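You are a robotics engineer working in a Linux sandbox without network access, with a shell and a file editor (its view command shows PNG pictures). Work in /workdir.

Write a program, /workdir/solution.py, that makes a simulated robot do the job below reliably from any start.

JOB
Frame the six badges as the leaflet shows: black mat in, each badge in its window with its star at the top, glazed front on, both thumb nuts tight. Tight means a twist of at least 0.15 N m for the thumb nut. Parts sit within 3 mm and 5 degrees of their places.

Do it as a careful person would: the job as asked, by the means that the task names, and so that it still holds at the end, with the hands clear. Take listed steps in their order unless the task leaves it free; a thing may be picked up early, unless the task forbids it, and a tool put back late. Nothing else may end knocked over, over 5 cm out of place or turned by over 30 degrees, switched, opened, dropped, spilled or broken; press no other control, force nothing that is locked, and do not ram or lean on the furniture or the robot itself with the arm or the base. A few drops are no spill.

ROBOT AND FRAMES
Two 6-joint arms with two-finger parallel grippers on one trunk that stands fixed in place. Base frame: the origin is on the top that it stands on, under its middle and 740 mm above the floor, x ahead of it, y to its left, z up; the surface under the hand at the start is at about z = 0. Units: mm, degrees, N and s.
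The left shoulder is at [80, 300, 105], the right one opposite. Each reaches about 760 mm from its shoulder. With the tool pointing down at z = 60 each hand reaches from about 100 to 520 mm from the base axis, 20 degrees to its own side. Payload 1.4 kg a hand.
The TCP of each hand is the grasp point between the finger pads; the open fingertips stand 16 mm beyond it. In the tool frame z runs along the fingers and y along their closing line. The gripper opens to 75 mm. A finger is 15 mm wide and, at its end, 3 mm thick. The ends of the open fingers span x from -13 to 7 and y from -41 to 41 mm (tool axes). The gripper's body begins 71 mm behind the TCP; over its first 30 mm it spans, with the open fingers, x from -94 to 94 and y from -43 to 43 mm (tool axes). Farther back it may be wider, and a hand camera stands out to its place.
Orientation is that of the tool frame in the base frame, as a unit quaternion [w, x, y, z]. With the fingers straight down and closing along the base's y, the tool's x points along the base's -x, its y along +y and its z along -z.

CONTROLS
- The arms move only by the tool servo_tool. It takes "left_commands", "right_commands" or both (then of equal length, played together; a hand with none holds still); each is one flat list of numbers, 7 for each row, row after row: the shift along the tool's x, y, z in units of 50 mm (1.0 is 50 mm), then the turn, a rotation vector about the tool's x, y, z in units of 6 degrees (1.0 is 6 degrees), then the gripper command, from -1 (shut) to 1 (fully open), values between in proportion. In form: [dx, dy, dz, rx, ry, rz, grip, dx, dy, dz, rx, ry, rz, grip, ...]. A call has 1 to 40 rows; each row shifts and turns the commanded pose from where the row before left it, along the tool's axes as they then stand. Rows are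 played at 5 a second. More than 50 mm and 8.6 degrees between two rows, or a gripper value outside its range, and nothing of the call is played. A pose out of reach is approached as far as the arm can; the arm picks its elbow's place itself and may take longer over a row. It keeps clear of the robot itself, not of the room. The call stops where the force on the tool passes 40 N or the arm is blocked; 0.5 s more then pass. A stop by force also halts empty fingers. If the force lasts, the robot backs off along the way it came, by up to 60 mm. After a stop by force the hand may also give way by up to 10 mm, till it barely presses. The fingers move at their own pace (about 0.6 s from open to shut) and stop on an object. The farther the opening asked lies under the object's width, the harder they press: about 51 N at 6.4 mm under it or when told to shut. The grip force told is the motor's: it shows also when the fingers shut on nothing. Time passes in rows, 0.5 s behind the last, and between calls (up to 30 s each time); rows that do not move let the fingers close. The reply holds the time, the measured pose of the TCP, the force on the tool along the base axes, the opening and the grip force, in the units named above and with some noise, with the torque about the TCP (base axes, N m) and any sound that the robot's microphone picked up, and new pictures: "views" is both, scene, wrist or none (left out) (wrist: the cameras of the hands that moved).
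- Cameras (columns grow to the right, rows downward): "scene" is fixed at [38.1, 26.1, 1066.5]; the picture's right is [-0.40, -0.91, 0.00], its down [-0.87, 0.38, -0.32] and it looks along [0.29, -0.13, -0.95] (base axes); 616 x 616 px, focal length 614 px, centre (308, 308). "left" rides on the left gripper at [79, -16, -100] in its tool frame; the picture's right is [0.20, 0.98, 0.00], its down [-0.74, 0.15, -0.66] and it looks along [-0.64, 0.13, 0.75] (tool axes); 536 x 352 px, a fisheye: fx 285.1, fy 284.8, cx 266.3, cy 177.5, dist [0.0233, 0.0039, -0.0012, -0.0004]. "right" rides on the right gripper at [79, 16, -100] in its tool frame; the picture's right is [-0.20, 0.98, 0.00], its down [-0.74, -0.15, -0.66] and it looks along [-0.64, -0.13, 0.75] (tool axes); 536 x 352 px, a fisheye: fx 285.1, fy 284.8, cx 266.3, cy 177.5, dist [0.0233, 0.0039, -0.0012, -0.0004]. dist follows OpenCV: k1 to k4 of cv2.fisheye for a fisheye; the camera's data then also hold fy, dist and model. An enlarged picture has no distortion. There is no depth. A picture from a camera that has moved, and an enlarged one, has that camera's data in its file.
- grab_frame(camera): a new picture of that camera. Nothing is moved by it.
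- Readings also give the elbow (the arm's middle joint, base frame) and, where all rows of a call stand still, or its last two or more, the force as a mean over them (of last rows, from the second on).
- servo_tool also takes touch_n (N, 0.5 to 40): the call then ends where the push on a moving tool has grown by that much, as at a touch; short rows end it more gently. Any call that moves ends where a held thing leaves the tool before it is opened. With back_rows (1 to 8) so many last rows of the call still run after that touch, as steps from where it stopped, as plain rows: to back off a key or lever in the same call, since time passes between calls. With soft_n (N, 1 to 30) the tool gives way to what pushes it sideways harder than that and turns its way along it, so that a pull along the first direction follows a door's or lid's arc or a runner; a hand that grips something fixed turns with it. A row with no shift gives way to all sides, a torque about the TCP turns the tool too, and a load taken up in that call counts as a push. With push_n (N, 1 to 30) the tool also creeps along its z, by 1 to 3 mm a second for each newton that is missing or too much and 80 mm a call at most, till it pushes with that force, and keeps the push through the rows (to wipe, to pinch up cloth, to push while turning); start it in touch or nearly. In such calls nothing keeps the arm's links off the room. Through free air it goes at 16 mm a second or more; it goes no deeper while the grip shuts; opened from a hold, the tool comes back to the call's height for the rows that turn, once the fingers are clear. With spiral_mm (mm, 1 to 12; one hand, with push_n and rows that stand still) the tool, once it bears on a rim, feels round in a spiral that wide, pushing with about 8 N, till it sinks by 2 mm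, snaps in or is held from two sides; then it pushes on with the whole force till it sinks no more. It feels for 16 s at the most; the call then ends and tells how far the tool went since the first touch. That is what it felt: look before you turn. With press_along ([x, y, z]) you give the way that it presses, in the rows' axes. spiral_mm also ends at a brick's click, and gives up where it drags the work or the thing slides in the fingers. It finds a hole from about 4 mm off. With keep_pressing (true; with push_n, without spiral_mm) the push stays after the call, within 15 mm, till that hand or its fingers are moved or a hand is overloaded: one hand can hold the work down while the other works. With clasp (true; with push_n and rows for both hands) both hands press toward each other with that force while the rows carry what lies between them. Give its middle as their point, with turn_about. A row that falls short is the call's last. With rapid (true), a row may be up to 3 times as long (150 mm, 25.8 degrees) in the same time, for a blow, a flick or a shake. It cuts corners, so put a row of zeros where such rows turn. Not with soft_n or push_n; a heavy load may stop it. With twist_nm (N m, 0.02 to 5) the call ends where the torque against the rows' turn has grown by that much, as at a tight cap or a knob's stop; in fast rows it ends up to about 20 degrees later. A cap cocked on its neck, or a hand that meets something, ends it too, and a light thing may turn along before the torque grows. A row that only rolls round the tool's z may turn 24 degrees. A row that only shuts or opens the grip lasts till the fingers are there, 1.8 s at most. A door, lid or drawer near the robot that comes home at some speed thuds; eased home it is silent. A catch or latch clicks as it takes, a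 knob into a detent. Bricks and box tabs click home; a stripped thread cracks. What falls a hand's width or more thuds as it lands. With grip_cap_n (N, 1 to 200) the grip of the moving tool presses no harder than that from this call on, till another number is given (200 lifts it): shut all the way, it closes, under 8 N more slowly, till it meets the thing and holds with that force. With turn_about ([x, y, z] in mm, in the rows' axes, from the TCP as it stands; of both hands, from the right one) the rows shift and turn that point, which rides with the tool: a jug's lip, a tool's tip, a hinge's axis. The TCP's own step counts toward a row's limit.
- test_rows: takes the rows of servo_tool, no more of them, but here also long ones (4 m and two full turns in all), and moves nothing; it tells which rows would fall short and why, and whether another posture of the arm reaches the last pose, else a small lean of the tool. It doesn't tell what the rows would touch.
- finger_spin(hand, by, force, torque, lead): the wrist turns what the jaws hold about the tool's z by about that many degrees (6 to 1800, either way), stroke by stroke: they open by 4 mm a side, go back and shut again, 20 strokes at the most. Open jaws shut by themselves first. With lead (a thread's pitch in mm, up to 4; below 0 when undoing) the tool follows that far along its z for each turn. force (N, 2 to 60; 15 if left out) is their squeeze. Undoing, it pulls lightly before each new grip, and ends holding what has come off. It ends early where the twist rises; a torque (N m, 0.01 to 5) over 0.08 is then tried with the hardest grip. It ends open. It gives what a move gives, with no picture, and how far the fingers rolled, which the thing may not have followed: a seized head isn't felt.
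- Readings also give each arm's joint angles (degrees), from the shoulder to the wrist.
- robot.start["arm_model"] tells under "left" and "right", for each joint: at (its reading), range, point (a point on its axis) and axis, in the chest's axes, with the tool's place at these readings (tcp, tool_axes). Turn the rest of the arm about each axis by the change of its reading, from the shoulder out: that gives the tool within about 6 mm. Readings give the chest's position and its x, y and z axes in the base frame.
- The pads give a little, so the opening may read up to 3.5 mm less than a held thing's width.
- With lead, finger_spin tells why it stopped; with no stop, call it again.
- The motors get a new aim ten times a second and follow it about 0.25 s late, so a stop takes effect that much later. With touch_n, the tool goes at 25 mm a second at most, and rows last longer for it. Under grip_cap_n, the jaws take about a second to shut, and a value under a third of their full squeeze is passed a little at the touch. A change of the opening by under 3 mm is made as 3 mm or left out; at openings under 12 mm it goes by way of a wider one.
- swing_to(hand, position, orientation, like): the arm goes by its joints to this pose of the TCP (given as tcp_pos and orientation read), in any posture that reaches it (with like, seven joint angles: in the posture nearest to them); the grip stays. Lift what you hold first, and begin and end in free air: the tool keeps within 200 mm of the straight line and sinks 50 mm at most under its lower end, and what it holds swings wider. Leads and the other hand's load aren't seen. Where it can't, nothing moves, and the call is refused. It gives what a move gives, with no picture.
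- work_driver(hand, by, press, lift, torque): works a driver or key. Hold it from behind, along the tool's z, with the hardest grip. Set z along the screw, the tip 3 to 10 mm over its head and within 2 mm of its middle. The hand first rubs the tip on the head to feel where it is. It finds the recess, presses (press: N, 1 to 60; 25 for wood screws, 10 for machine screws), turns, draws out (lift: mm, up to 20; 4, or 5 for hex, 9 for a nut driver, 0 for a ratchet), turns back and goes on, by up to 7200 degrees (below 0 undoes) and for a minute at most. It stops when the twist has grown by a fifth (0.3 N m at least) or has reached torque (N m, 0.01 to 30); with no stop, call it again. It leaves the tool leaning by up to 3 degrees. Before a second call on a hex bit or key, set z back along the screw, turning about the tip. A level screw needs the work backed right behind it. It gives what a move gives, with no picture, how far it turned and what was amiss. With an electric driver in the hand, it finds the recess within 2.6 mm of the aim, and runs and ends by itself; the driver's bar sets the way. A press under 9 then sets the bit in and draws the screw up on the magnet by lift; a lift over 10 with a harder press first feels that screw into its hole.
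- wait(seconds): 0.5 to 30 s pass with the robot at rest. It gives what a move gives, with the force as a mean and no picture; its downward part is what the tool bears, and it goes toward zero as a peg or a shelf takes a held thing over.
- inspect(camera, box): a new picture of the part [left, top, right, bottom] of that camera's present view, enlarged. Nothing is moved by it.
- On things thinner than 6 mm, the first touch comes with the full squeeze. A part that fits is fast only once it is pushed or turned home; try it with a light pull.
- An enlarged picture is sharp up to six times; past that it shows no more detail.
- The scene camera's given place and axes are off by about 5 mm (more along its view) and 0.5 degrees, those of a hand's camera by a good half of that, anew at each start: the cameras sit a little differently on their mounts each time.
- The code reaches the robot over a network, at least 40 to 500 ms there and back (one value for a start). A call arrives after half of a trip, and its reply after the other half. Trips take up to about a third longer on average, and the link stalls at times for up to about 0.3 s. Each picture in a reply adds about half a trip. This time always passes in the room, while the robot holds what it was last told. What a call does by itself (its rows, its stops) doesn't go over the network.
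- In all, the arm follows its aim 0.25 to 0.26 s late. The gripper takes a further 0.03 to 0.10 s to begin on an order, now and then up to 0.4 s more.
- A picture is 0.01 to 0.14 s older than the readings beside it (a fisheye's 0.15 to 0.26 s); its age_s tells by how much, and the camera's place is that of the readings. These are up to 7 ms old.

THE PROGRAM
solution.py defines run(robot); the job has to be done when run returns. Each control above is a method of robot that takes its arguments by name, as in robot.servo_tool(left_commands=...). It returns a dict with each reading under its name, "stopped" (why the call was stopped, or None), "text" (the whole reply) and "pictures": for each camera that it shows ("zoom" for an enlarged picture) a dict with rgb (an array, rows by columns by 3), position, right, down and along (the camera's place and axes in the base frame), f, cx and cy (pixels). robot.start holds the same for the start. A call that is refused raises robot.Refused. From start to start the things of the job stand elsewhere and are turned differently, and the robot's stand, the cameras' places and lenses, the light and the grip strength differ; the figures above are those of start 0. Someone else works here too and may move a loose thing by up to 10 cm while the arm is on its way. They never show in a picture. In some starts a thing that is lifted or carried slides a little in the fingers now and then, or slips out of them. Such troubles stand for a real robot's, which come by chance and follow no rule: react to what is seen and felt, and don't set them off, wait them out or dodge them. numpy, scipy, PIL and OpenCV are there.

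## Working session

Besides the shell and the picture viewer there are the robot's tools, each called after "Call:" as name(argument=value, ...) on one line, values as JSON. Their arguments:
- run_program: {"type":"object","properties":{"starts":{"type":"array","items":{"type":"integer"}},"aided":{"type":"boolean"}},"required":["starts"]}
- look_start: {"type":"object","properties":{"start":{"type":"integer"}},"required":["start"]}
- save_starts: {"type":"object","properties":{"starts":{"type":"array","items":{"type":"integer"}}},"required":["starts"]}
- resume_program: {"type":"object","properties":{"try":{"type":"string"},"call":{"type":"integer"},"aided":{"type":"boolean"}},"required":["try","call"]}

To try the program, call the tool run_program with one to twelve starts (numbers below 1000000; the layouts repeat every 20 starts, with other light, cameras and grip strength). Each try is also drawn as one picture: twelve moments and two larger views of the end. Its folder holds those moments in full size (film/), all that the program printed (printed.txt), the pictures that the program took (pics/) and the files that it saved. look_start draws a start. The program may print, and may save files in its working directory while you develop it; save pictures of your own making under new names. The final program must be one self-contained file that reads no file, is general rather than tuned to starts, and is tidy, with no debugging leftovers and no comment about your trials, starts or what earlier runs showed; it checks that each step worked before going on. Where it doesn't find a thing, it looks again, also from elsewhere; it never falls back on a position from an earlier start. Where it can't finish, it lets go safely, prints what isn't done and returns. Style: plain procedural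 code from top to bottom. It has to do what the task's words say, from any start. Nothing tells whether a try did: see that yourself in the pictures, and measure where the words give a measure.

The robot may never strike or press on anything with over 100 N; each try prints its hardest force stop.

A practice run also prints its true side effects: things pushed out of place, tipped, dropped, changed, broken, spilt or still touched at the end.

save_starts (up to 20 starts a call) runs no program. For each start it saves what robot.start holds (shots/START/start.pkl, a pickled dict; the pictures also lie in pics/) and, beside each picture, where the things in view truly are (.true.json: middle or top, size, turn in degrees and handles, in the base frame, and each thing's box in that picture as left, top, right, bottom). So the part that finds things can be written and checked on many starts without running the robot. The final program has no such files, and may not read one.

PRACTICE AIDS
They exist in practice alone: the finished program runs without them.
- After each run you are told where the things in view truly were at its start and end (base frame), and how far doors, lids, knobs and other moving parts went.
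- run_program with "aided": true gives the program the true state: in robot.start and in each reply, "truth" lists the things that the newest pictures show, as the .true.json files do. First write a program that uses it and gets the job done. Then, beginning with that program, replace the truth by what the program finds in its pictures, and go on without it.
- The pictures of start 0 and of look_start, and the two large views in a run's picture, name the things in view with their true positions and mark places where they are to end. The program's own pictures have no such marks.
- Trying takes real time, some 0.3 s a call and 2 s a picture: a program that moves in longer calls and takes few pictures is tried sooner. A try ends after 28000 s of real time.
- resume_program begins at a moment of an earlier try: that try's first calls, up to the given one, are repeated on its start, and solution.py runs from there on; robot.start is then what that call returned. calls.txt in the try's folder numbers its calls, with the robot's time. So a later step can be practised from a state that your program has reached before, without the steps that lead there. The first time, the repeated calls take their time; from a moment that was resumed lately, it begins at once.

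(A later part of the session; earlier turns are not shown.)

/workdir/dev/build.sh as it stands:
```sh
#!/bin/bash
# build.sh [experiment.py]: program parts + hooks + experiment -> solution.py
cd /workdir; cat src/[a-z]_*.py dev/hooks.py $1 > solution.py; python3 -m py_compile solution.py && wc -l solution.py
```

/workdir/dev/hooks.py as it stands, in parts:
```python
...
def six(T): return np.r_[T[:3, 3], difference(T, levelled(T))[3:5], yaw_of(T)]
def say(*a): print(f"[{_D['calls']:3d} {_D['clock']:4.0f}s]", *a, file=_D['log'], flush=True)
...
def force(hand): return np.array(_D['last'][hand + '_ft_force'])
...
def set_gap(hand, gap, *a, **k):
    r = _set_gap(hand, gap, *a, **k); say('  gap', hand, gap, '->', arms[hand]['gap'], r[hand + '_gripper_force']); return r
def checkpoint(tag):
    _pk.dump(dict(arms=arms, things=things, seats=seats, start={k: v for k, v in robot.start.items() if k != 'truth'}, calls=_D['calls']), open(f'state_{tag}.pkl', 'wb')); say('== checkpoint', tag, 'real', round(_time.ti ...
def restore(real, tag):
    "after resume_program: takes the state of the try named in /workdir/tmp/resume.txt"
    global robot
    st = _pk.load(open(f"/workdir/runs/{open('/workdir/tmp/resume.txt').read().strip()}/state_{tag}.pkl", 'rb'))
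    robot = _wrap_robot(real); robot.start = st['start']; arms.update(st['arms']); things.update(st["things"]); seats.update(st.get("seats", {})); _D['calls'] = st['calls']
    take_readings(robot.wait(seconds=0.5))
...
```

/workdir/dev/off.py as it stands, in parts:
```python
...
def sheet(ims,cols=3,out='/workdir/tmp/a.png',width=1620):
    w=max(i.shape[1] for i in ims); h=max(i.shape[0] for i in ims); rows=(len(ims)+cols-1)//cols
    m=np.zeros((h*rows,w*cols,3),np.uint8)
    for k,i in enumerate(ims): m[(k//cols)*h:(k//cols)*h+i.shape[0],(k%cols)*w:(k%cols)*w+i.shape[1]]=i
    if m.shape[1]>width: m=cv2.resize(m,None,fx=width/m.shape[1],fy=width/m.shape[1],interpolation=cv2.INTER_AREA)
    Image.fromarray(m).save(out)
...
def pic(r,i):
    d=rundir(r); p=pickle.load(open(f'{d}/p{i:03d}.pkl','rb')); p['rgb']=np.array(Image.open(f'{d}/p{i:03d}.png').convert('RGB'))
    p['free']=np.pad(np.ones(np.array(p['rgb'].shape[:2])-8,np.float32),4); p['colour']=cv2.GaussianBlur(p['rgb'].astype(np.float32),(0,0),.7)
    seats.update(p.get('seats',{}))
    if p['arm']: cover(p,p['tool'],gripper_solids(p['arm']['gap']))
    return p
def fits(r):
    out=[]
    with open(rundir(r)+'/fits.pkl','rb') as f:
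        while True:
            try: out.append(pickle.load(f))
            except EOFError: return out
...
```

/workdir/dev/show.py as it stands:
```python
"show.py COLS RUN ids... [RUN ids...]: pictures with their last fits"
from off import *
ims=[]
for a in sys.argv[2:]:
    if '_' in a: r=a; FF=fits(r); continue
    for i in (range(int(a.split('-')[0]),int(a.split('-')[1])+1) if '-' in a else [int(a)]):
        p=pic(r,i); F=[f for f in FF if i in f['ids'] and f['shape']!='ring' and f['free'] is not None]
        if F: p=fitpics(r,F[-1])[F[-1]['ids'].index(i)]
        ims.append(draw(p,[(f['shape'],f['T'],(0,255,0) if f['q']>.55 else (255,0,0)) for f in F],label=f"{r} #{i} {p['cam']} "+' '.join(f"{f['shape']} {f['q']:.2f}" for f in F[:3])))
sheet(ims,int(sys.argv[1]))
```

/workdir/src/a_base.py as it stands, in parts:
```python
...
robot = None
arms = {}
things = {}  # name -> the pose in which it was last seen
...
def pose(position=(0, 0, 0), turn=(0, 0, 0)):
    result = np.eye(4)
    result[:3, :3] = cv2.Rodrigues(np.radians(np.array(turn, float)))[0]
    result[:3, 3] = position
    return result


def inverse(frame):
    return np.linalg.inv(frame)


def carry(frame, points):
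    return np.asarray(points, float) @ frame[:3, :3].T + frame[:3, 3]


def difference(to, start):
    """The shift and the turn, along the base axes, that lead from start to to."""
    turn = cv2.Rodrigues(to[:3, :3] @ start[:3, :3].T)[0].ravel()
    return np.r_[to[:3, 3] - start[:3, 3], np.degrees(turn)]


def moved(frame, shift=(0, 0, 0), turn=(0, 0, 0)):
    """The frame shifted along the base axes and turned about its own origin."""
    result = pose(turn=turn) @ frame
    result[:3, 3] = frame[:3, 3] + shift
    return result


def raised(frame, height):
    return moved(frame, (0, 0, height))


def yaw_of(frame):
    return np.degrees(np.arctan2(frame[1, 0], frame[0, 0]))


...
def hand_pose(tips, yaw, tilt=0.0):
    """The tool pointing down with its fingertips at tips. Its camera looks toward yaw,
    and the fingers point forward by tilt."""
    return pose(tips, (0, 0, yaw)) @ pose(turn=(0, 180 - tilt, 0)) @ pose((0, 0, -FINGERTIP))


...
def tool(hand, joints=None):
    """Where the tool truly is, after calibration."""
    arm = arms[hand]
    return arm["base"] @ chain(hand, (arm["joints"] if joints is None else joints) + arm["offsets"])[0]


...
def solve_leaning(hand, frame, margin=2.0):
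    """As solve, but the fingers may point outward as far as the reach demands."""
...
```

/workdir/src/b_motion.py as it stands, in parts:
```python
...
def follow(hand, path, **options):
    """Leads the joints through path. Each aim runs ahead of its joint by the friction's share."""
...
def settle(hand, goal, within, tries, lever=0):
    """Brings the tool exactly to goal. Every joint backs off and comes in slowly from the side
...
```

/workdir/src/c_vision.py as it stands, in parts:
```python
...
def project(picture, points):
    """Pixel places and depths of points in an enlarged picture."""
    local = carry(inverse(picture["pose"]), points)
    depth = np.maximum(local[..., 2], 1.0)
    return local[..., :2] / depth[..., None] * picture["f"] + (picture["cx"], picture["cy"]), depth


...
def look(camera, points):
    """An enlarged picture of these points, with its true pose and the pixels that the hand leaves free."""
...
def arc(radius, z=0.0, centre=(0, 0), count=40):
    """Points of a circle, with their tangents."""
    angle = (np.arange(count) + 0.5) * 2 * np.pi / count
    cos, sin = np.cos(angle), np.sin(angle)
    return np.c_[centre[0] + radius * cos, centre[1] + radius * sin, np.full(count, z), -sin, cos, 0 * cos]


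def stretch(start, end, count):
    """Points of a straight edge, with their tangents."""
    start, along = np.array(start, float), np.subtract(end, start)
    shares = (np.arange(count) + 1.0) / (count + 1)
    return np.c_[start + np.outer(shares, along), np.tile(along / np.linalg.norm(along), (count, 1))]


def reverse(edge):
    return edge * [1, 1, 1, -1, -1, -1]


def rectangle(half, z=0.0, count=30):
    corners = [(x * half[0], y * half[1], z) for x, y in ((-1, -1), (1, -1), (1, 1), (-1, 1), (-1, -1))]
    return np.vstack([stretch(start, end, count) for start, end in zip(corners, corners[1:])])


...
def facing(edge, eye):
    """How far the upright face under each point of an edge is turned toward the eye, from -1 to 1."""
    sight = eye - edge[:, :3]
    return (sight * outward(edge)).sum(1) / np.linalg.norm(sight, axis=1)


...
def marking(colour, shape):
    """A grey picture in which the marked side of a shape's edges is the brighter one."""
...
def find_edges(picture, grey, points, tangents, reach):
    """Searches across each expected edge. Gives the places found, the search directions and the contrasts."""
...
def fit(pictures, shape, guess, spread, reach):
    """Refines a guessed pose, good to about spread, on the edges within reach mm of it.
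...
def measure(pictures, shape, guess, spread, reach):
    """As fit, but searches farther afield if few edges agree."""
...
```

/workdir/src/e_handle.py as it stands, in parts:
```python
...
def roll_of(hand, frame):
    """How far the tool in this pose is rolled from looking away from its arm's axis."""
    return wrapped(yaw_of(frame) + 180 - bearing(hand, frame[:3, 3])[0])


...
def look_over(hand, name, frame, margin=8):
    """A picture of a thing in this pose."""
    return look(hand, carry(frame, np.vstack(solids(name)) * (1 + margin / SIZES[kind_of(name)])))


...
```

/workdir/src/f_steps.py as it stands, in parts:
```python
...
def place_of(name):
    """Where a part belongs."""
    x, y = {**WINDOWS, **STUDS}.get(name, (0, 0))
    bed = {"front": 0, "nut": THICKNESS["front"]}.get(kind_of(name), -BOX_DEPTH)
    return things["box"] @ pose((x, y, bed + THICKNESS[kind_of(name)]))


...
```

View /workdir/tmp/a.png

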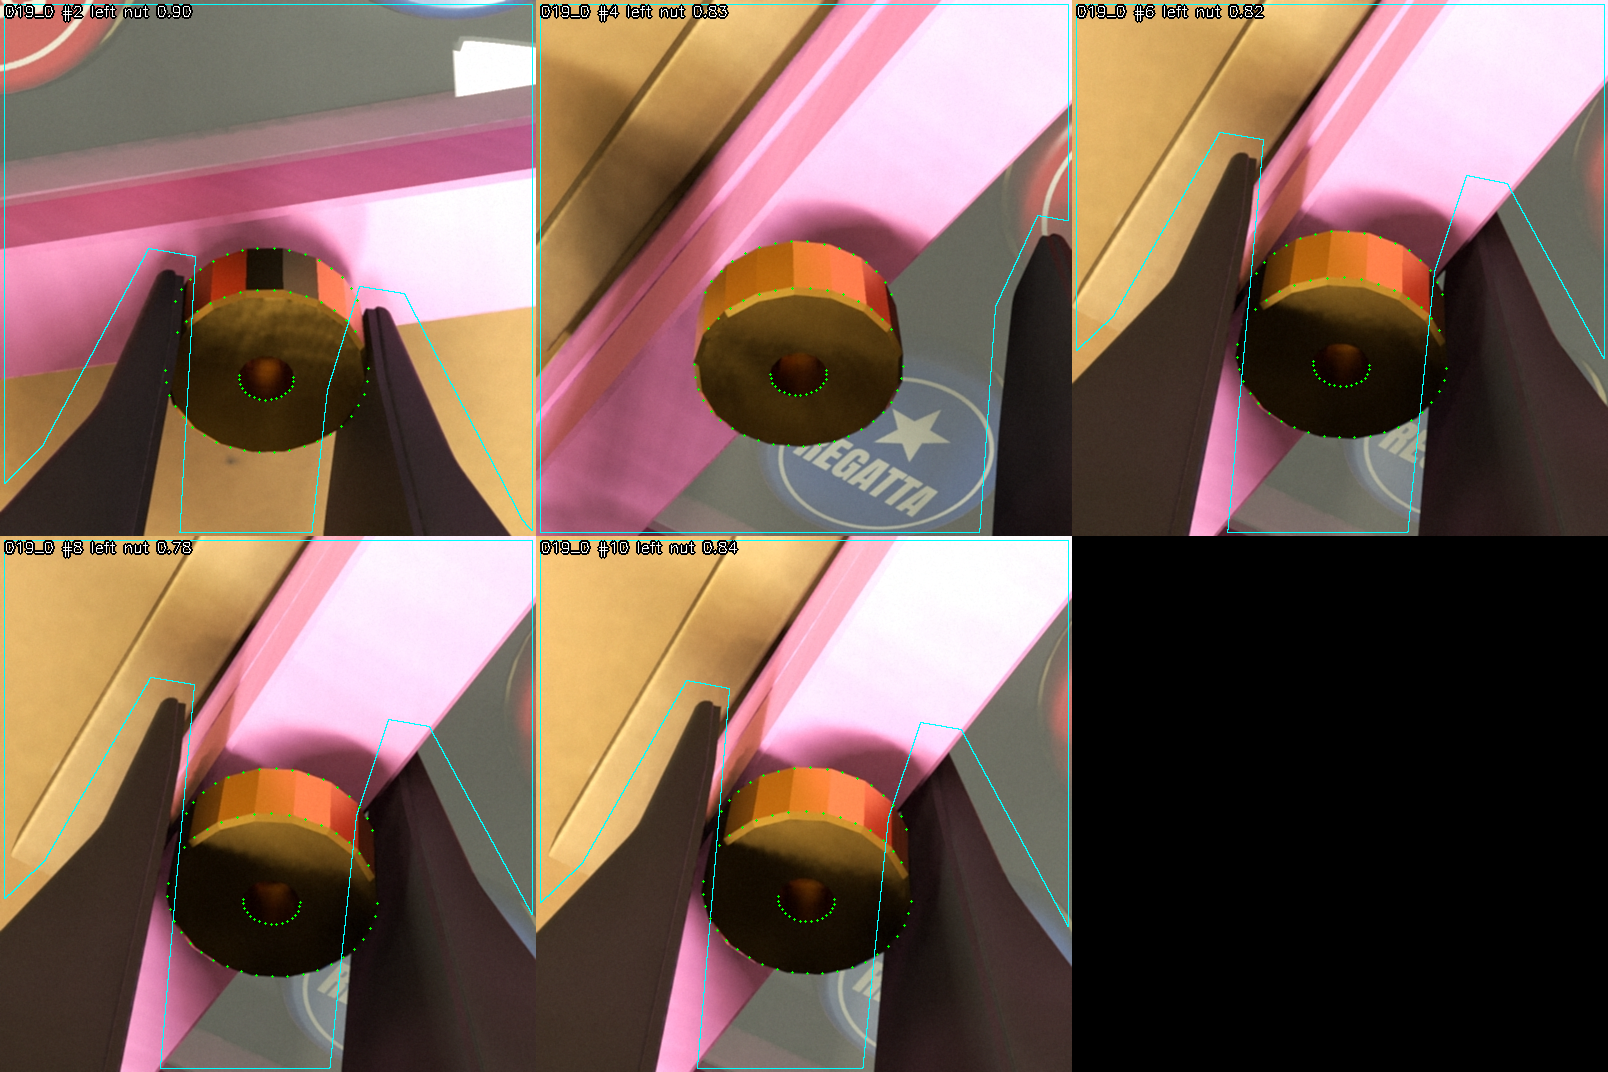

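```bash
cd /workdir
cat > dev/x3.py <<'E'
name = 'left nut'
def see(hand, tag, h, front=True):
    arm = arms[hand]
    if front:
        p = look(hand, carry(things['box'], rectangle((90, 120))[:, :3]))
        f, s = measure([p], 'front', place_of('front'), (4, 4, 3, 1, 1, 2), 5)
        things['box'] = f @ pose((0, 0, -15))
    p = look_over(hand, 'nut', raised(place_of(name), 3), 16)
    n, s = fit([p], 'nut', raised(place_of(name), h), (1, 1, 1.5, .5, .5, .1), 3)
    e = difference(n, place_of(name))
    say('SEE', tag, e[:3], 'in hand', (inverse(tool(hand)) @ n)[:3, 3], f'{s:.2f}', 'gap', arm['gap'], 'box', six(things['box']))
    return n
def roll_round(hand, centre, roll, drop, **options):
    start = tool(hand)
    angle = roll - roll_of(hand, start)
    end = hand_pose(centre, yaw_of(start) + 180)
    step = difference(end, start)
    path = [solve_leaning(hand, moved(moved(start, step[:3] * s, step[3:] * s), (0, 0, -drop * s), (0, 0, angle * s))) for s in np.linspace(0, 1, int(abs(angle) / 7) + 2)[1:]]
    r = follow(hand, path + path[-1:], **options)
    say('ROLL', round(angle), 'err', difference(tool(hand), tool(hand, path[-1])), 'F', force(hand), 'T', r[hand + '_torque'], 'j6', arms[hand]['joints'][5].round(1), r['stopped'], 'gap', arms[hand]['gap'])
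    return r
def run(real):
    restore(real, 'on')
    hand = 'left'; arm = arms[hand]
    n = see(hand, 'start', 4.5); h = 4.5
    r = roll_round(hand, carry(tool(hand), (0, 0, 16)), -100, 0.6); h -= .55
    see(hand, 'first', h)
    for k in range(10):
        set_gap(hand, 44)
        roll_round(hand, raised(place_of(name), h - 6)[:3, 3], 105, 0)
        n = see(hand, f'back{k}', h, k % 3 == 0)
        goal = hand_pose(n[:3, 3] - (0, 0, 8), yaw_of(tool(hand)) + 180)
        if np.abs(difference(goal, tool(hand))[:3]).max() > 1.5: settle(hand, goal, 1.2, 3)
        set_gap(hand, 0, 40)
        checkpoint(f's{k}')
        r = roll_round(hand, carry(tool(hand), (0, 0, 16)), -100, 0.55, twist_nm=0.3); h = max(0, h - .55)
        if r['stopped']:
            r = robot.wait(seconds=1); say('REST', force(hand), r[hand + '_torque'])
            see(hand, 'stopped', h)
E
dev/build.sh dev/x3.py
```

```text
1274 solution.py
```

Call:
resume_program(try="runs/018_start0", call=374)

```text
start 0: the program ran to its end; ended at 1141 s after 84 calls; force stops 0; side effects: frame nut2 is still touched; picture: runs/020_start0/film.png
truly, at the start (base frame, mm): window mat middle [459.0, -252.0, 21.0], turned -90.0 degrees; glazed front middle [439.0, 268.0, 27.0], turned -90.0 degrees; red souvenir badge middle [275.0, -252.0, 20.0], turned -55.0 degrees; yellow souvenir badge middle [345.0, -322.0, 20.0], turned -140.0 degrees; green souvenir badge middle [275.0, -182.0, 20.0], turned -70.0 degrees; blue souvenir badge middle [345.0, -182.0, 20.0], turned -115.0 degrees; purple souvenir badge middle [275.0, -322.0, 20.0], turned -30.0 degrees; orange souvenir badge middle [345.0, -252.0, 20.0], turned -130.0 degrees; thumb nut middle [292.0, 225.0, 16.0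], turned -90.0 degrees; thumb nut middle [292.0, 305.0, 16.0], turned -90.0 degrees; badge frame work board middle [387.0, 10.0, 10.0], turned -90.0 degrees; shadow box middle [342.0, 10.0, 30.0], turned -90.0 degrees; badge frame leaflet middle [647.0, 21.0, 133.0], turned -89.0 degrees
truly, at the end (base frame, mm): window mat middle [340.0, 9.0, 17.0], turned -90.0 degrees; glazed front middle [341.0, 9.0, 35.0], turned -90.0 degrees; red souvenir badge middle [372.0, 70.0, 19.0], turned -90.0 degrees; yellow souvenir badge middle [372.0, 8.0, 19.0], turned -90.0 degrees; green souvenir badge middle [371.0, -52.0, 19.0], turned -91.0 degrees; blue souvenir badge middle [310.0, 70.0, 19.0], turned -90.0 degrees; purple souvenir badge middle [310.0, 9.0, 19.0], turned -91.0 degrees; orange souvenir badge middle [310.0, -52.0, 19.0], turned -90.0 degrees; thumb nut middle [292.0, 225.0, 16.0], turned -90.0 degrees; thumb nut middle [341.0, 114.0, 49.0], turned -54.0 degrees; shadow box middle [341.0, 9.0, 30.0], turned -90.0 degrees; badge frame work board middle [387.0, 10.0, 10.0], turned -90.0 degrees; badge frame leaflet middle [647.0, 21.0, 133.0], turned -89.0 degrees
```

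```bash
cd /workdir; grep -E "SEE|ROLL|REST|XX|settle" runs/020_start0/log.txt | cut -c1-230;  grep -E '!!' runs/020_start0/log.txt | cut -c1-330
```

```text
[377  870s] SEE start [0.52 0.86 4.91] in hand [0.4  0.03 5.71] 0.90 gap 22.3 box [347.67  10.26  24.58   0.43   0.27   0.98]
[378  880s] ROLL -200 err [ 0.86 -1.16  1.06 -0.9  -0.44  0.1 ] F [ 4.8 -1.7  1.3] T [-0.09, 0.09, 0.06] j6 -92.3 None gap 22.3
[380  880s] SEE first [0.78 0.02 4.12] in hand [0.37 0.17 5.5 ] 0.88 gap 22.3 box [349.49  10.46  26.1    0.42  -0.15   1.15]
[382  891s] ROLL 205 err [-1.71 -2.86 -0.68 -0.5   0.53 -0.57] F [ 3.9 -2.2  1.7] T [0.08, 0.05, -0.03] j6 98.1 None gap 44.3
[384  891s] SEE back0 [0.53 1.27 3.7 ] in hand [-4.04  0.46 10.34] 0.64 gap 44.3 box [346.84  10.09  25.78   0.14   0.35   0.73]
[386  899s]   settle left [ 346.2   116.28   66.75   50.97  172.63 -106.45] 1.2 3 -> [ 0.07  0.16  1.75 -0.22 -0.36 -0.02]
[388  908s] ROLL -205 err [ 0.42 -1.04  1.23 -0.82 -0.04 -0.32] F [ 6.1 -2.4  0.5] T [0.09, 0.24, 0.07] j6 -92.8 None gap 22.7
[390  917s] ROLL 206 err [-1.62  0.73  1.26  0.23  0.52  0.25] F [ 5.2 -1.8  1.5] T [0.07, 0.04, -0.04] j6 98.4 None gap 43.6
[391  917s] SEE back1 [-0.16  0.85  3.28] in hand [-0.5  -1.48 11.36] 0.62 gap 43.6 box [346.84  10.09  25.78   0.14   0.35   0.73]
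[394  926s]   settle left [ 345.51  115.86   66.33   49.96  172.93 -106.11] 1.2 3 -> [-1.12  0.05  0.43 -0.17 -0.04  0.06]
[396  936s] ROLL -205 err [ 0.73 -0.68  1.5  -0.84 -0.29 -0.1 ] F [ 6.9 -2.7  0.3] T [0.14, 0.39, 0.05] j6 -92.6 None gap 22.7
[398  944s] ROLL 205 err [-2.23  1.32  2.28  0.2   0.2   0.06] F [ 5.6 -1.5  0.8] T [0.07, 0.04, -0.05] j6 98.1 None gap 43.9
[399  944s] SEE back2 [0.12 0.87 2.62] in hand [-0.2  -2.43 12.5 ] 0.65 gap 43.9 box [346.84  10.09  25.78   0.14   0.35   0.73]
[401  951s]   settle left [ 345.79  115.88   65.67   50.91  172.65 -106.43] 1.2 3 -> [-0.54 -0.15 -0.32 -0.02 -0.06  0.  ]
[403  960s] ROLL -205 err [ 0.84 -0.22  1.55 -0.19 -0.61 -0.12] F [ 4.2 -1.2  0.1] T [-0.19, -0.06, 0.12] j6 -92.3 None gap 22.0
[405  969s] ROLL 206 err [-3.08 -1.83  1.44 -0.48  0.86  0.03] F [ 4.2 -1.7  0.2] T [0.07, 0.04, -0.06] j6 98.7 None gap 44.3
[407  969s] SEE back3 [0.64 1.13 2.15] in hand [-3.68 -2.59 11.46] 0.66 gap 44.3 box [346.63   9.82  25.99   0.06   0.31   0.82]
[409  977s]   settle left [ 345.92  115.91   65.26   49.25  173.13 -105.88] 1.2 3 -> [ 0.26 -0.7   1.59 -0.03 -0.22  0.07]
[411  986s] ROLL -205 err [ 0.92 -1.05  1.57  0.01 -0.51 -0.1 ] F [ 3.8 -1.1 -1.3] T [-0.18, -0.05, 0.1] j6 -92.1 None gap 22.3
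[413  996s] ROLL 205 err [-3.02 -1.58  4.66 -0.85  0.41 -0.39] F [ 4.9 -2.1  1. ] T [0.11, 0.04, -0.04] j6 98.4 None gap 44.6
[414  996s] SEE back4 [0.91 1.18 1.49] in hand [-3.99 -3.05 14.86] 0.62 gap 44.6 box [346.63   9.82  25.99   0.06   0.31   0.82]
[416 1003s]   settle left [ 346.19  115.95   64.59   50.24  172.85 -106.21] 1.2 3 -> [ 0.23  0.15 -0.13  0.07  0.01  0.14]
[418 1012s] ROLL -205 err [ 1.92  0.43  1.43  0.08 -0.62 -0.28] F [ 4.8 -2.9 -0.2] T [-0.12, 0.09, 0.09] j6 -92.6 None gap 23.0
[420 1021s] ROLL 206 err [-1.7  -0.07  2.37 -0.13  0.41  0.12] F [ 5.7 -1.6  1.3] T [-0.04, 0.08, -0.05] j6 98.9 None gap 43.9
[421 1021s] SEE back5 [1.57 1.44 1.3 ] in hand [-2.39 -2.81 12.25] 0.67 gap 43.9 box [346.63   9.82  25.99   0.06   0.31   0.82]
[423 1028s]   settle left [ 346.85  116.22   64.4    48.73  173.28 -105.71] 1.2 3 -> [ 0.01 -0.45 -1.02  0.07  0.01  0.31]
[425 1037s] ROLL -205 err [ 1.03 -1.44  1.44 -0.11 -0.81  0.25] F [ 3.5 -1.8  0.2] T [-0.08, -0.07, 0.08] j6 -91.7 None gap 22.0
[427 1046s] ROLL 205 err [-0.26 -0.12  2.37 -0.44 -0.29 -0.43] F [ 4.3 -1.  -0.1] T [0.02, 0.08, -0.01] j6 98.2 None gap 44.3
[429 1046s] SEE back6 [0.63 1.09 0.4 ] in hand [-2.68 -1.12 12.68] 0.69 gap 44.3 box [347.48  10.92  25.39   0.35   0.09   0.68]
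[431 1054s]   settle left [ 346.91  116.82   63.44   50.46  172.78 -106.28] 1.2 3 -> [-0.96 -0.19  0.03  0.07  0.01 -0.42]
[433 1063s] ROLL -205 err [-1.08 -2.55  1.53 -0.79 -0.14 -0.27] F [ 4.  -3.  -0.8] T [-0.06, -0.05, 0.07] j6 -92.3 None gap 22.3
[435 1072s] ROLL 205 err [-0.28 -0.59  2.25  0.41  0.09  0.11] F [ 4.6 -1.8  0.6] T [0.08, 0.01, -0.04] j6 98.6 None gap 44.3
[436 1072s] SEE back7 [-0.65  0.75 -0.29] in hand [-1.11  0.68 12.65] 0.65 gap 44.3 box [347.48  10.92  25.39   0.35   0.09   0.68]
[438 1079s]   settle left [ 345.63  116.48   62.75   49.65  173.02 -106.01] 1.2 3 -> [-0.25 -0.95  0.78 -0.11 -0.13 -0.06]
[440 1088s] ROLL -205 err [-0.11 -2.03  1.04 -0.74  0.02  0.2 ] F [ 2.8 -1.6 -0.2] T [-0.17, -0.19, 0.07] j6 -92.0 None gap 23.0
[442 1098s] ROLL 205 err [-2.47  0.98  0.81  0.36  0.18 -0.22] F [ 5.2 -2.3  0.7] T [0.05, 0.04, -0.04] j6 98.0 None gap 43.9
[443 1098s] SEE back8 [-0.71  0.75 -0.75] in hand [-0.22 -1.81 11.55] 0.65 gap 43.9 box [347.48  10.92  25.39   0.35   0.09   0.68]
[445 1104s]   settle left [ 345.58  116.48   62.29   51.18  172.57 -106.52] 1.2 3 -> [ 0.38 -0.27  0.49 -0.17  0.13  0.07]
[447 1114s] ROLL -205 err [ 1.16 -0.49  1.57 -0.43 -0.35 -0.11] F [ 4.4 -2.5 -0.5] T [-0.01, 0.08, 0.11] j6 -92.5 None gap 22.3
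[449 1123s] ROLL 206 err [-3.35 -1.43  0.19 -0.3   1.    0.1 ] F [ 4.5 -1.7  0.8] T [0.07, 0.03, -0.07] j6 98.7 None gap 44.3
[451 1123s] SEE back9 [ 0.68  1.01 -1.14] in hand [-2.76 -2.23 11.16] 0.67 gap 44.3 box [347.02  10.35  25.97   0.09   0.38   1.23]
[453 1130s]   settle left [ 345.63  116.29   62.01   49.04  173.19 -105.81] 1.2 3 -> [ 0.44  0.68 -0.19 -0.16 -0.04  0.05]
[455 1138s] ROLL -206 err [ 0.68  2.18  1.26 -0.37  0.22 73.63] F [0.4 0.6 0. ] T [-0.07, 0.07, -0.07] j6 -23.4 stopped in row 22 (left hand): the torque grew by the amount asked; the commanded pose is now the measured one gap 22.
[456 1140s] REST [-0.3  0.9 -0.2] [-0.01, 0.1, -0.08]
[458 1140s] SEE stopped [ 0.73  0.24 -1.01] in hand [-0.6  -0.03  7.46] 0.90 gap 22.3 box [347.3   11.8   26.14   0.33   0.51   0.39]
[455 1138s] !! servo_tool {'twist_nm': 0.3} | stopped in row 22 (left hand): the torque grew by the amount asked; the commanded pose is now the measured one | ['stopped in row 22 (left hand): the torque grew by the amount asked; the commanded pose is now the measured one'] gaps 22.3 49.0
```

```bash
cd /workdir; grep "checkpoint s9" runs/020_start0/log.txt; python3 - <<'E'
s=open('dev/x3.py').read()
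s=s[:s.index('def run(real)')]+'''def run(real):
    restore(real, 's9')
    hand = 'left'; arm = arms[hand]
    roll_round(hand, carry(tool(hand), (0, 0, 16)), 5, 0.25)
    for k in range(22):
        start = tool(hand)
        path = [solve_leaning(hand, moved(start, turn=(0, 0, -3 * s))) for s in (.5, 1, 1, 1)]
        r = follow(hand, path)
        say('STEP', k, 'yaw', round(yaw_of(tool(hand)), 1), 'F', force(hand), 'T', r[hand + '_torque'], 'gap', arm['gap'], r[hand + '_gripper_force'], 'z', tool(hand)[:3, 3])
        if k % 4 == 3: see(hand, 'x', -1)
'''
open('dev/x3.py','w').write(s)
E
dev/build.sh dev/x3.py; echo 020_start0 > tmp/resume.txt
```

```text
[454 1132s] == checkpoint s9 real 672
1266 solution.py
```

Call:
resume_program(try="runs/020_start0", call=454)

```text
start 0: the program ran to its end; ended at 1187 s after 34 calls; force stops 0; side effects: frame nut2 is still touched; picture: runs/021_start0/film.png
truly, at the start (base frame, mm): window mat middle [459.0, -252.0, 21.0], turned -90.0 degrees; glazed front middle [439.0, 268.0, 27.0], turned -90.0 degrees; red souvenir badge middle [275.0, -252.0, 20.0], turned -55.0 degrees; yellow souvenir badge middle [345.0, -322.0, 20.0], turned -140.0 degrees; green souvenir badge middle [275.0, -182.0, 20.0], turned -70.0 degrees; blue souvenir badge middle [345.0, -182.0, 20.0], turned -115.0 degrees; purple souvenir badge middle [275.0, -322.0, 20.0], turned -30.0 degrees; orange souvenir badge middle [345.0, -252.0, 20.0], turned -130.0 degrees; thumb nut middle [292.0, 225.0, 16.0], turned -90.0 degrees; thumb nut middle [292.0, 305.0, 16.0], turned -90.0 degrees; badge frame work board middle [387.0, 10.0, 10.0], turned -90.0 degrees; shadow box middle [342.0, 10.0, 30.0], turned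 -90.0 degrees; badge frame leaflet middle [647.0, 21.0, 133.0], turned -89.0 degrees
truly, at the end (base frame, mm): window mat middle [341.0, 9.0, 17.0], turned -90.0 degrees; glazed front middle [341.0, 9.0, 35.0], turned -90.0 degrees; red souvenir badge middle [372.0, 70.0, 19.0], turned -91.0 degrees; yellow souvenir badge middle [372.0, 8.0, 19.0], turned -90.0 degrees; green souvenir badge middle [372.0, -52.0, 19.0], turned -91.0 degrees; blue souvenir badge middle [310.0, 70.0, 19.0], turned -90.0 degrees; purple souvenir badge middle [311.0, 9.0, 19.0], turned -91.0 degrees; orange souvenir badge middle [310.0, -52.0, 19.0], turned -90.0 degrees; thumb nut middle [292.0, 225.0, 16.0], turned -90.0 degrees; thumb nut middle [342.0, 114.0, 49.0], turned -63.0 degrees; shadow box middle [341.0, 9.0, 30.0], turned -90.0 degrees; badge frame work board middle [387.0, 10.0, 10.0], turned -90.0 degrees; badge frame leaflet middle [647.0, 21.0, 133.0], turned -89.0 degrees
```

```bash
cd /workdir; grep -E 'SEE|ROLL|STEP|XX|!!' runs/021_start0/log.txt | cut -c1-200
```

```text
[456 1138s] ROLL -101 err [-1.55  2.29  1.34  0.53  0.47 -0.26] F [-3.7  1.7 -3.3] T [-0.08, 0.2, 0.07] j6 4.7 None gap 22.3
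[457 1140s] STEP 0 yaw 150.5 F [-3.4  3.4 -1.5] T [-0.08, 0.06, 0.09] gap 22.3 37.7 z [345.03 117.55  62.29]
[458 1142s] STEP 1 yaw 147.8 F [ 0.9 -0.4  4.4] T [-0.11, 0.11, 0.13] gap 22.3 38.5 z [344.81 118.07  62.08]
[459 1143s] STEP 2 yaw 144.7 F [ 5.5 -2.9 -1.2] T [-0.11, 0.26, 0.18] gap 22.3 38.9 z [345.74 117.37  62.59]
[460 1145s] STEP 3 yaw 142.0 F [ 6.4 -2.5  0.3] T [-0.09, 0.26, 0.17] gap 22.3 38.8 z [345.83 117.29  62.52]
[462 1145s] SEE x [ 0.82  0.16 -1.22] in hand [-0.62 -0.05  7.57] 0.90 gap 22.3 box [347.62  11.94  26.45   0.38   0.38   1.27]
[463 1149s] STEP 4 yaw 139.1 F [ 7.5 -1.8  0.3] T [-0.09, 0.25, 0.23] gap 22.3 38.3 z [345.92 117.29  62.58]
[464 1151s] STEP 5 yaw 136.4 F [ 5.3 -2.8  0.8] T [-0.1, 0.27, 0.28] gap 22.3 38.5 z [345.9  117.31  62.49]
[465 1152s] STEP 6 yaw 133.7 F [ 6.4 -2.6  1.2] T [-0.09, 0.31, 0.3] gap 22.3 38.6 z [345.98 117.31  62.56]
[466 1154s] STEP 7 yaw 131.1 F [ 5.5 -2.5  1.1] T [-0.13, 0.31, 0.37] gap 22.3 38.0 z [346.08 117.32  62.53]
[468 1154s] SEE x [ 0.54  0.1  -1.32] in hand [-0.53 -0.01  7.34] 0.94 gap 22.3 box [347.64  12.13  26.5    0.54   0.47   1.07]
[469 1158s] STEP 8 yaw 128.4 F [ 5.  -2.6 -1.2] T [0.01, 0.2, 0.44] gap 22.3 38.8 z [346.47 117.06  62.35]
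[470 1160s] STEP 9 yaw 125.7 F [ 4.9 -2.  -0.4] T [-0.06, 0.13, 0.42] gap 22.3 38.7 z [347.16 116.58  62.43]
[471 1161s] STEP 10 yaw 123.0 F [ 5.3 -1.7  0.5] T [-0.04, 0.14, 0.49] gap 22.3 38.2 z [347.24 116.69  62.38]
[472 1163s] STEP 11 yaw 120.2 F [ 5.3 -2.4  0.7] T [-0.04, 0.15, 0.51] gap 22.3 38.6 z [347.33 116.71  62.45]
[474 1163s] SEE x [ 0.81  0.15 -1.03] in hand [-0.67 -0.01  7.58] 0.94 gap 22.3 box [347.18  11.15  26.27   0.34   0.33   0.26]
[475 1167s] STEP 12 yaw 117.6 F [ 5.7 -3.   1.5] T [-0.07, 0.11, 0.56] gap 22.3 38.8 z [347.52 116.82  62.44]
[476 1168s] STEP 13 yaw 114.2 F [ 6.3 -2.1  0.9] T [-0.09, 0.1, 0.51] gap 22.3 38.7 z [347.4  117.21  62.53]
[477 1170s] STEP 14 yaw 111.1 F [ 6.1 -2.3  0.7] T [-0.06, 0.15, 0.54] gap 22.7 40.5 z [347.36 117.5   62.52]
[478 1172s] STEP 15 yaw 107.7 F [ 6.4 -2.7  0.3] T [-0.11, 0.13, 0.4] gap 22.7 41.1 z [347.55 117.59  62.45]
[480 1172s] SEE x [ 0.83  0.09 -1.15] in hand [-1.62  0.09  7.76] 0.90 gap 22.7 box [347.42  11.2   26.13   0.39   0.24   0.09]
[481 1176s] STEP 16 yaw 104.8 F [ 4.3 -2.3  0.8] T [0.02, -0.07, 0.37] gap 22.7 40.3 z [347.16 116.39  62.29]
[482 1178s] STEP 17 yaw 101.6 F [ 4.8 -2.7  1.3] T [-0.02, -0.05, 0.35] gap 22.7 41.4 z [347.45 115.99  62.21]
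[483 1179s] STEP 18 yaw 98.0 F [ 5.9 -3.7  1.1] T [0.07, 0.06, 0.32] gap 22.7 41.5 z [347.54 116.    62.22]
[484 1181s] STEP 19 yaw 94.9 F [ 4.8 -2.9  0.4] T [0.02, 0.09, 0.31] gap 22.7 40.4 z [347.64 115.61  62.25]
[486 1181s] SEE x [ 0.86 -0.1  -1.33] in hand [-0.62  0.2   8.01] 0.76 gap 22.7 box [346.74  10.04  26.56   0.01   0.55  -0.02]
[487 1185s] STEP 20 yaw 91.5 F [ 5.3 -2.2  0.1] T [0.01, 0.14, 0.24] gap 22.7 39.9 z [347.44 115.38  62.36]
[488 1186s] STEP 21 yaw 88.1 F [ 4.5 -0.9 -2.1] T [0.03, 0.0, 0.18] gap 22.3 39.3 z [347.61 114.57  62.55]
```

```bash
cd /workdir; cd dev; cat > t7.py <<'E'
from off import *
def model(x,eye):
    r,h,rt,H=x
    d=eye[:2]/np.linalg.norm(eye[:2]); s=np.array([-d[1],d[0]])
    sides=[stretch((*(s*r),0),(*(s*r),h),10),stretch((*(-s*r),h),(*(-s*r),0),10)]
    tip=arc(rt,H,count=30)
    return np.vstack(sides+[tip[facing(tip,eye)<-.2]])
ims=[]
for r,i,j in(('017_0',19,20),('017_0',21,22),('017_0',23,24),('017_0',25,26),('018_0',2,1)):
    p=pic(r,i); F=[f for f in fits(r) if j in f['ids'] and f['shape']=='front'][0]['T']; S=F@pose((0,105,0))
    c=project(p,carry(S,[(0,0,4)]))[0][0]; k=7
    a=cv2.warpAffine(p['rgb'],np.array([[k,0,270-k*c[0]],[0,k,270-k*c[1]]]),(540,540),flags=cv2.INTER_CUBIC)
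    for P,col in((arc(3.5,0)[:,:3],(0,0,255)),(model((3,6,2,8),carry(inverse(S),p['pose'][:3,3]))[:,:3],(0,255,0)),(arc(2,8)[:,:3],(0,255,0))):
        for u in project(p,carry(S,P))[0]: cv2.circle(a,tuple(((u-c)*k+270).round().astype(int).tolist()),1,col,-1)
    ims.append(a)
sheet(ims,3)
E
python3 t7.py
```

```text
(no output)
```

View /workdir/tmp/a.png

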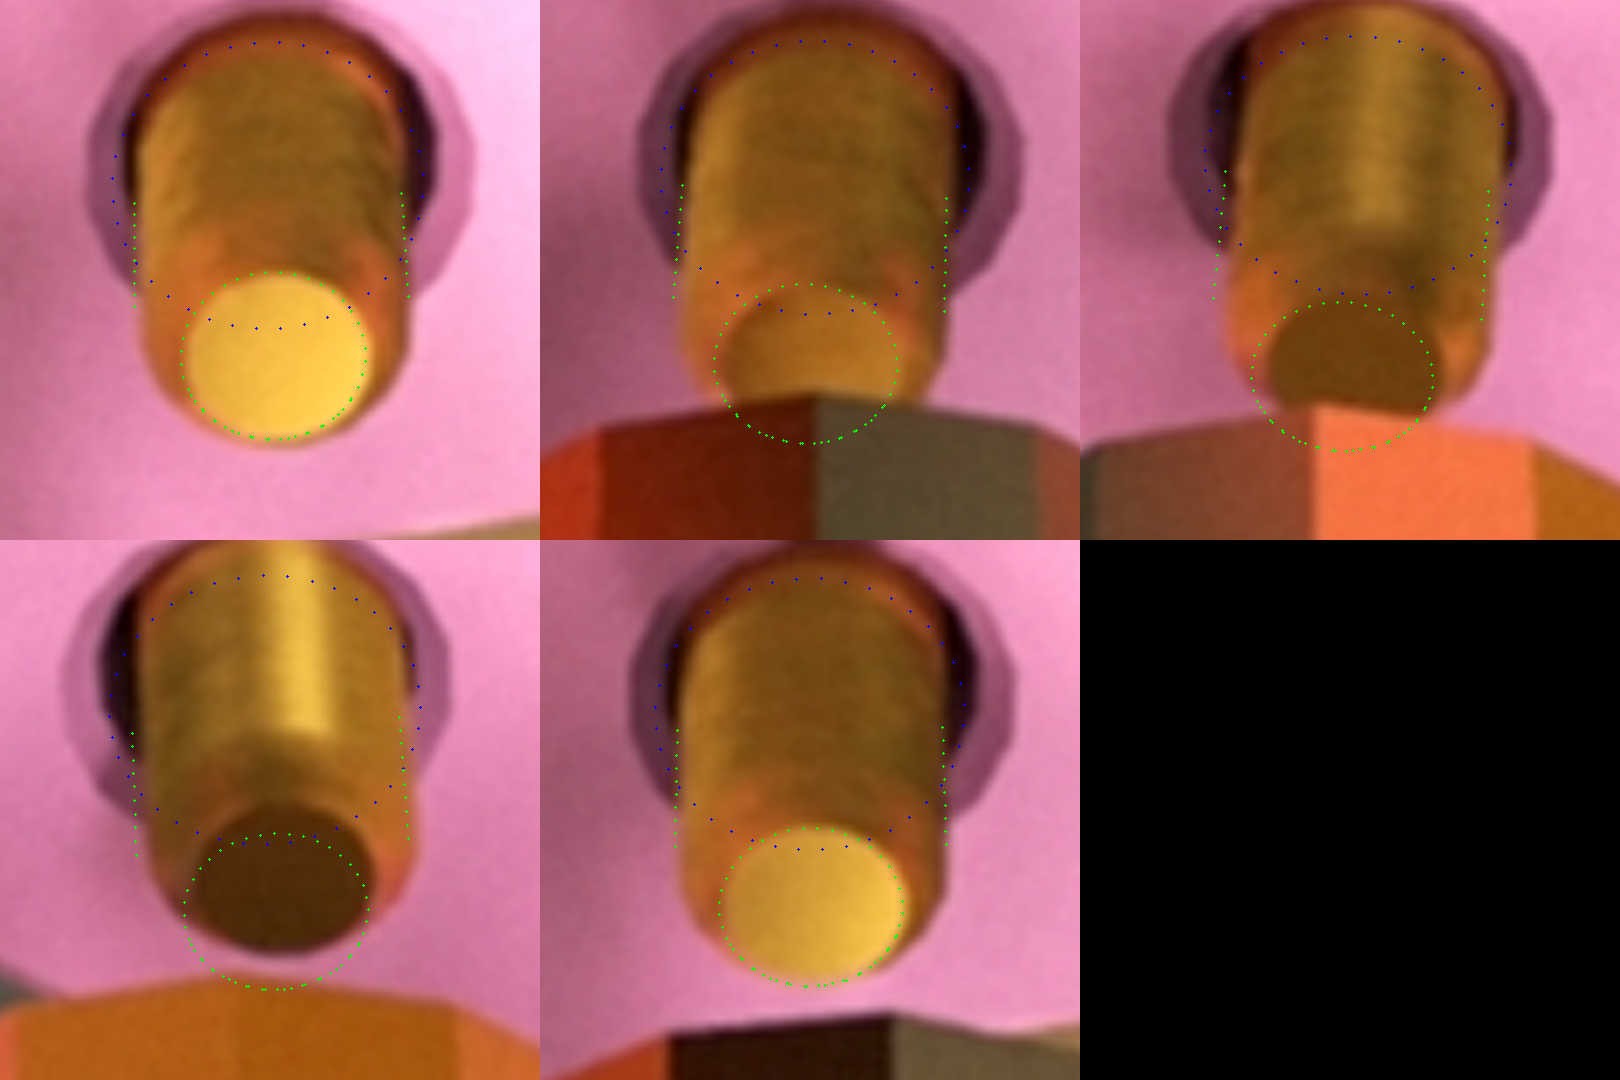

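```bash
cd /workdir/dev; cat > t8.py <<'E'
from off import *
D=[]
def add(r,i,h):
    FF=fits(r); F=[f for f in FF if f['ids']==[i-1] and f['shape']=='front']
    if F: D.append((r,i,pic(r,i),F[-1]['T']@pose((0,105,14+h))))
for i in (6,18,30): add('018_0',i,6.0)
add('020_0',2,6.0); add('020_0',4,5.45)
ids=[f['ids'][0] for f in fits('020_0') if f['shape']=='nut']
for k in (0,3,6,9): add('020_0',ids[2+k],5.45-.565*k)
for i in (2,4,6): add('021_0',i,0)
def test():
    for r,i,p,T in D:
        n,q=fit([p],'nut',T,(2,2,2,.5,.5,.1),3); e=difference(n,T)[:3]; ray=T[:3,3]-p['pose'][:3,3]; ray/=np.linalg.norm(ray)
        print(r,i,e,'range',round(e@ray,2),'z-based',round(e[2]/ray[2],2),f'{q:.2f}', 'gap',p['arm']['gap'])
test()
for r,i,p,T in D:
    eye=carry(inverse(T),p['pose'][:3,3]); out=[]
    T,_=fit([p],'nut',T,(2,2,.01,.01,.01,.1),3)
    rim, foot, bore = arc(11.88, -0.5), arc(11.88, -9.4), arc(3.2, count=30)
    for e in (rim[facing(rim, eye) < 0], reverse(rim[facing(rim, eye) > 0.2]), foot[facing(foot, eye) > 0.1], bore[facing(bore, eye) < 0.1]):
        pl,n,sh,c=find_edges(p,marking(p['colour'],'nut'),carry(T,e[:,:3]),e[:,3:]@T[:3,:3].T,.8); ok=sh&(c>.1)
        u,d=project(p,carry(T,e[:,:3])); m=((pl-u)*n).sum(1)*d/p['f']; out.append(f'{np.median(m[ok]) if ok.any() else 9:6.2f} ({ok.sum():2d}/{sh.sum():2d})')
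    print(r,i,*out)
E
python3 t8.py; python3 show.py 4 018_0 6 020_0 2 4 6 8 12 021_0 2 6
```

```text
018_0 6 [ 0.17  0.71 -1.1 ] range 1.31 z-based 1.38 0.74 gap 22.3
018_0 18 [ 0.17  0.71 -1.18] range 1.38 z-based 1.48 0.74 gap 22.3
018_0 30 [ 0.47  0.9  -1.1 ] range 1.45 z-based 1.38 0.88 gap 22.3
020_0 2 [ 0.5   0.9  -1.07] range 1.44 z-based 1.35 0.90 gap 22.3
020_0 4 [ 0.85  0.18 -1.14] range 0.56 z-based 1.44 0.90 gap 22.3
020_0 6 [ 0.5   1.37 -1.86] range 2.32 z-based 2.32 0.64 gap 44.3
020_0 10 [ 0.62  1.2  -1.69] range 2.1 z-based 2.1 0.67 gap 44.3
020_0 14 [ 0.61  1.22 -1.82] range 2.21 z-based 2.24 0.68 gap 44.3
020_0 18 [ 0.73  1.18 -1.75] range 2.14 z-based 2.17 0.72 gap 44.3
021_0 2 [ 0.86  0.14 -1.28] range 1.46 z-based 1.6 0.92 gap 22.3
021_0 4 [ 0.55  0.09 -1.33] range 1.29 z-based 1.67 0.96 gap 22.3
021_0 6 [ 0.81  0.15 -1.03] range 1.09 z-based 1.29 0.94 gap 22.3
018_0 6  -0.27 (10/10)   0.00 ( 9/11)  -0.06 (12/12)   0.00 (10/17)
018_0 18  -0.29 (10/10)   0.01 ( 9/11)  -0.08 (12/12)   0.01 (10/17)
018_0 30  -0.28 (10/10)   0.01 ( 8/10)  -0.09 (12/12)   0.01 (16/17)
020_0 2  -0.30 (10/10)   0.00 ( 6/11)  -0.09 (12/12)  -0.00 (16/17)
020_0 4  -0.22 ( 9/ 9)   0.00 (11/11)  -0.12 (12/12)  -0.01 (15/17)
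020_0 6  -0.22 (21/21)   0.07 ( 7/13)  -0.27 (16/16)  -0.15 (10/17)
020_0 10  -0.37 (21/21)   0.29 (10/13)  -0.08 (15/15)  -0.54 (15/17)
020_0 14  -0.34 (21/21)   0.04 ( 8/13)  -0.09 (15/15)  -0.04 (16/17)
020_0 18  -0.16 (21/21)   0.12 ( 7/13)  -0.05 (15/15)   0.03 (14/17)
021_0 2  -0.30 (10/10)  -0.02 (11/11)  -0.09 (13/13)  -0.03 (17/17)
021_0 4  -0.24 (10/10)   0.05 (11/11)  -0.15 (13/13)  -0.01 (17/17)
021_0 6  -0.20 (10/10)  -0.01 (10/10)  -0.13 (12/12)  -0.00 (17/17)
```

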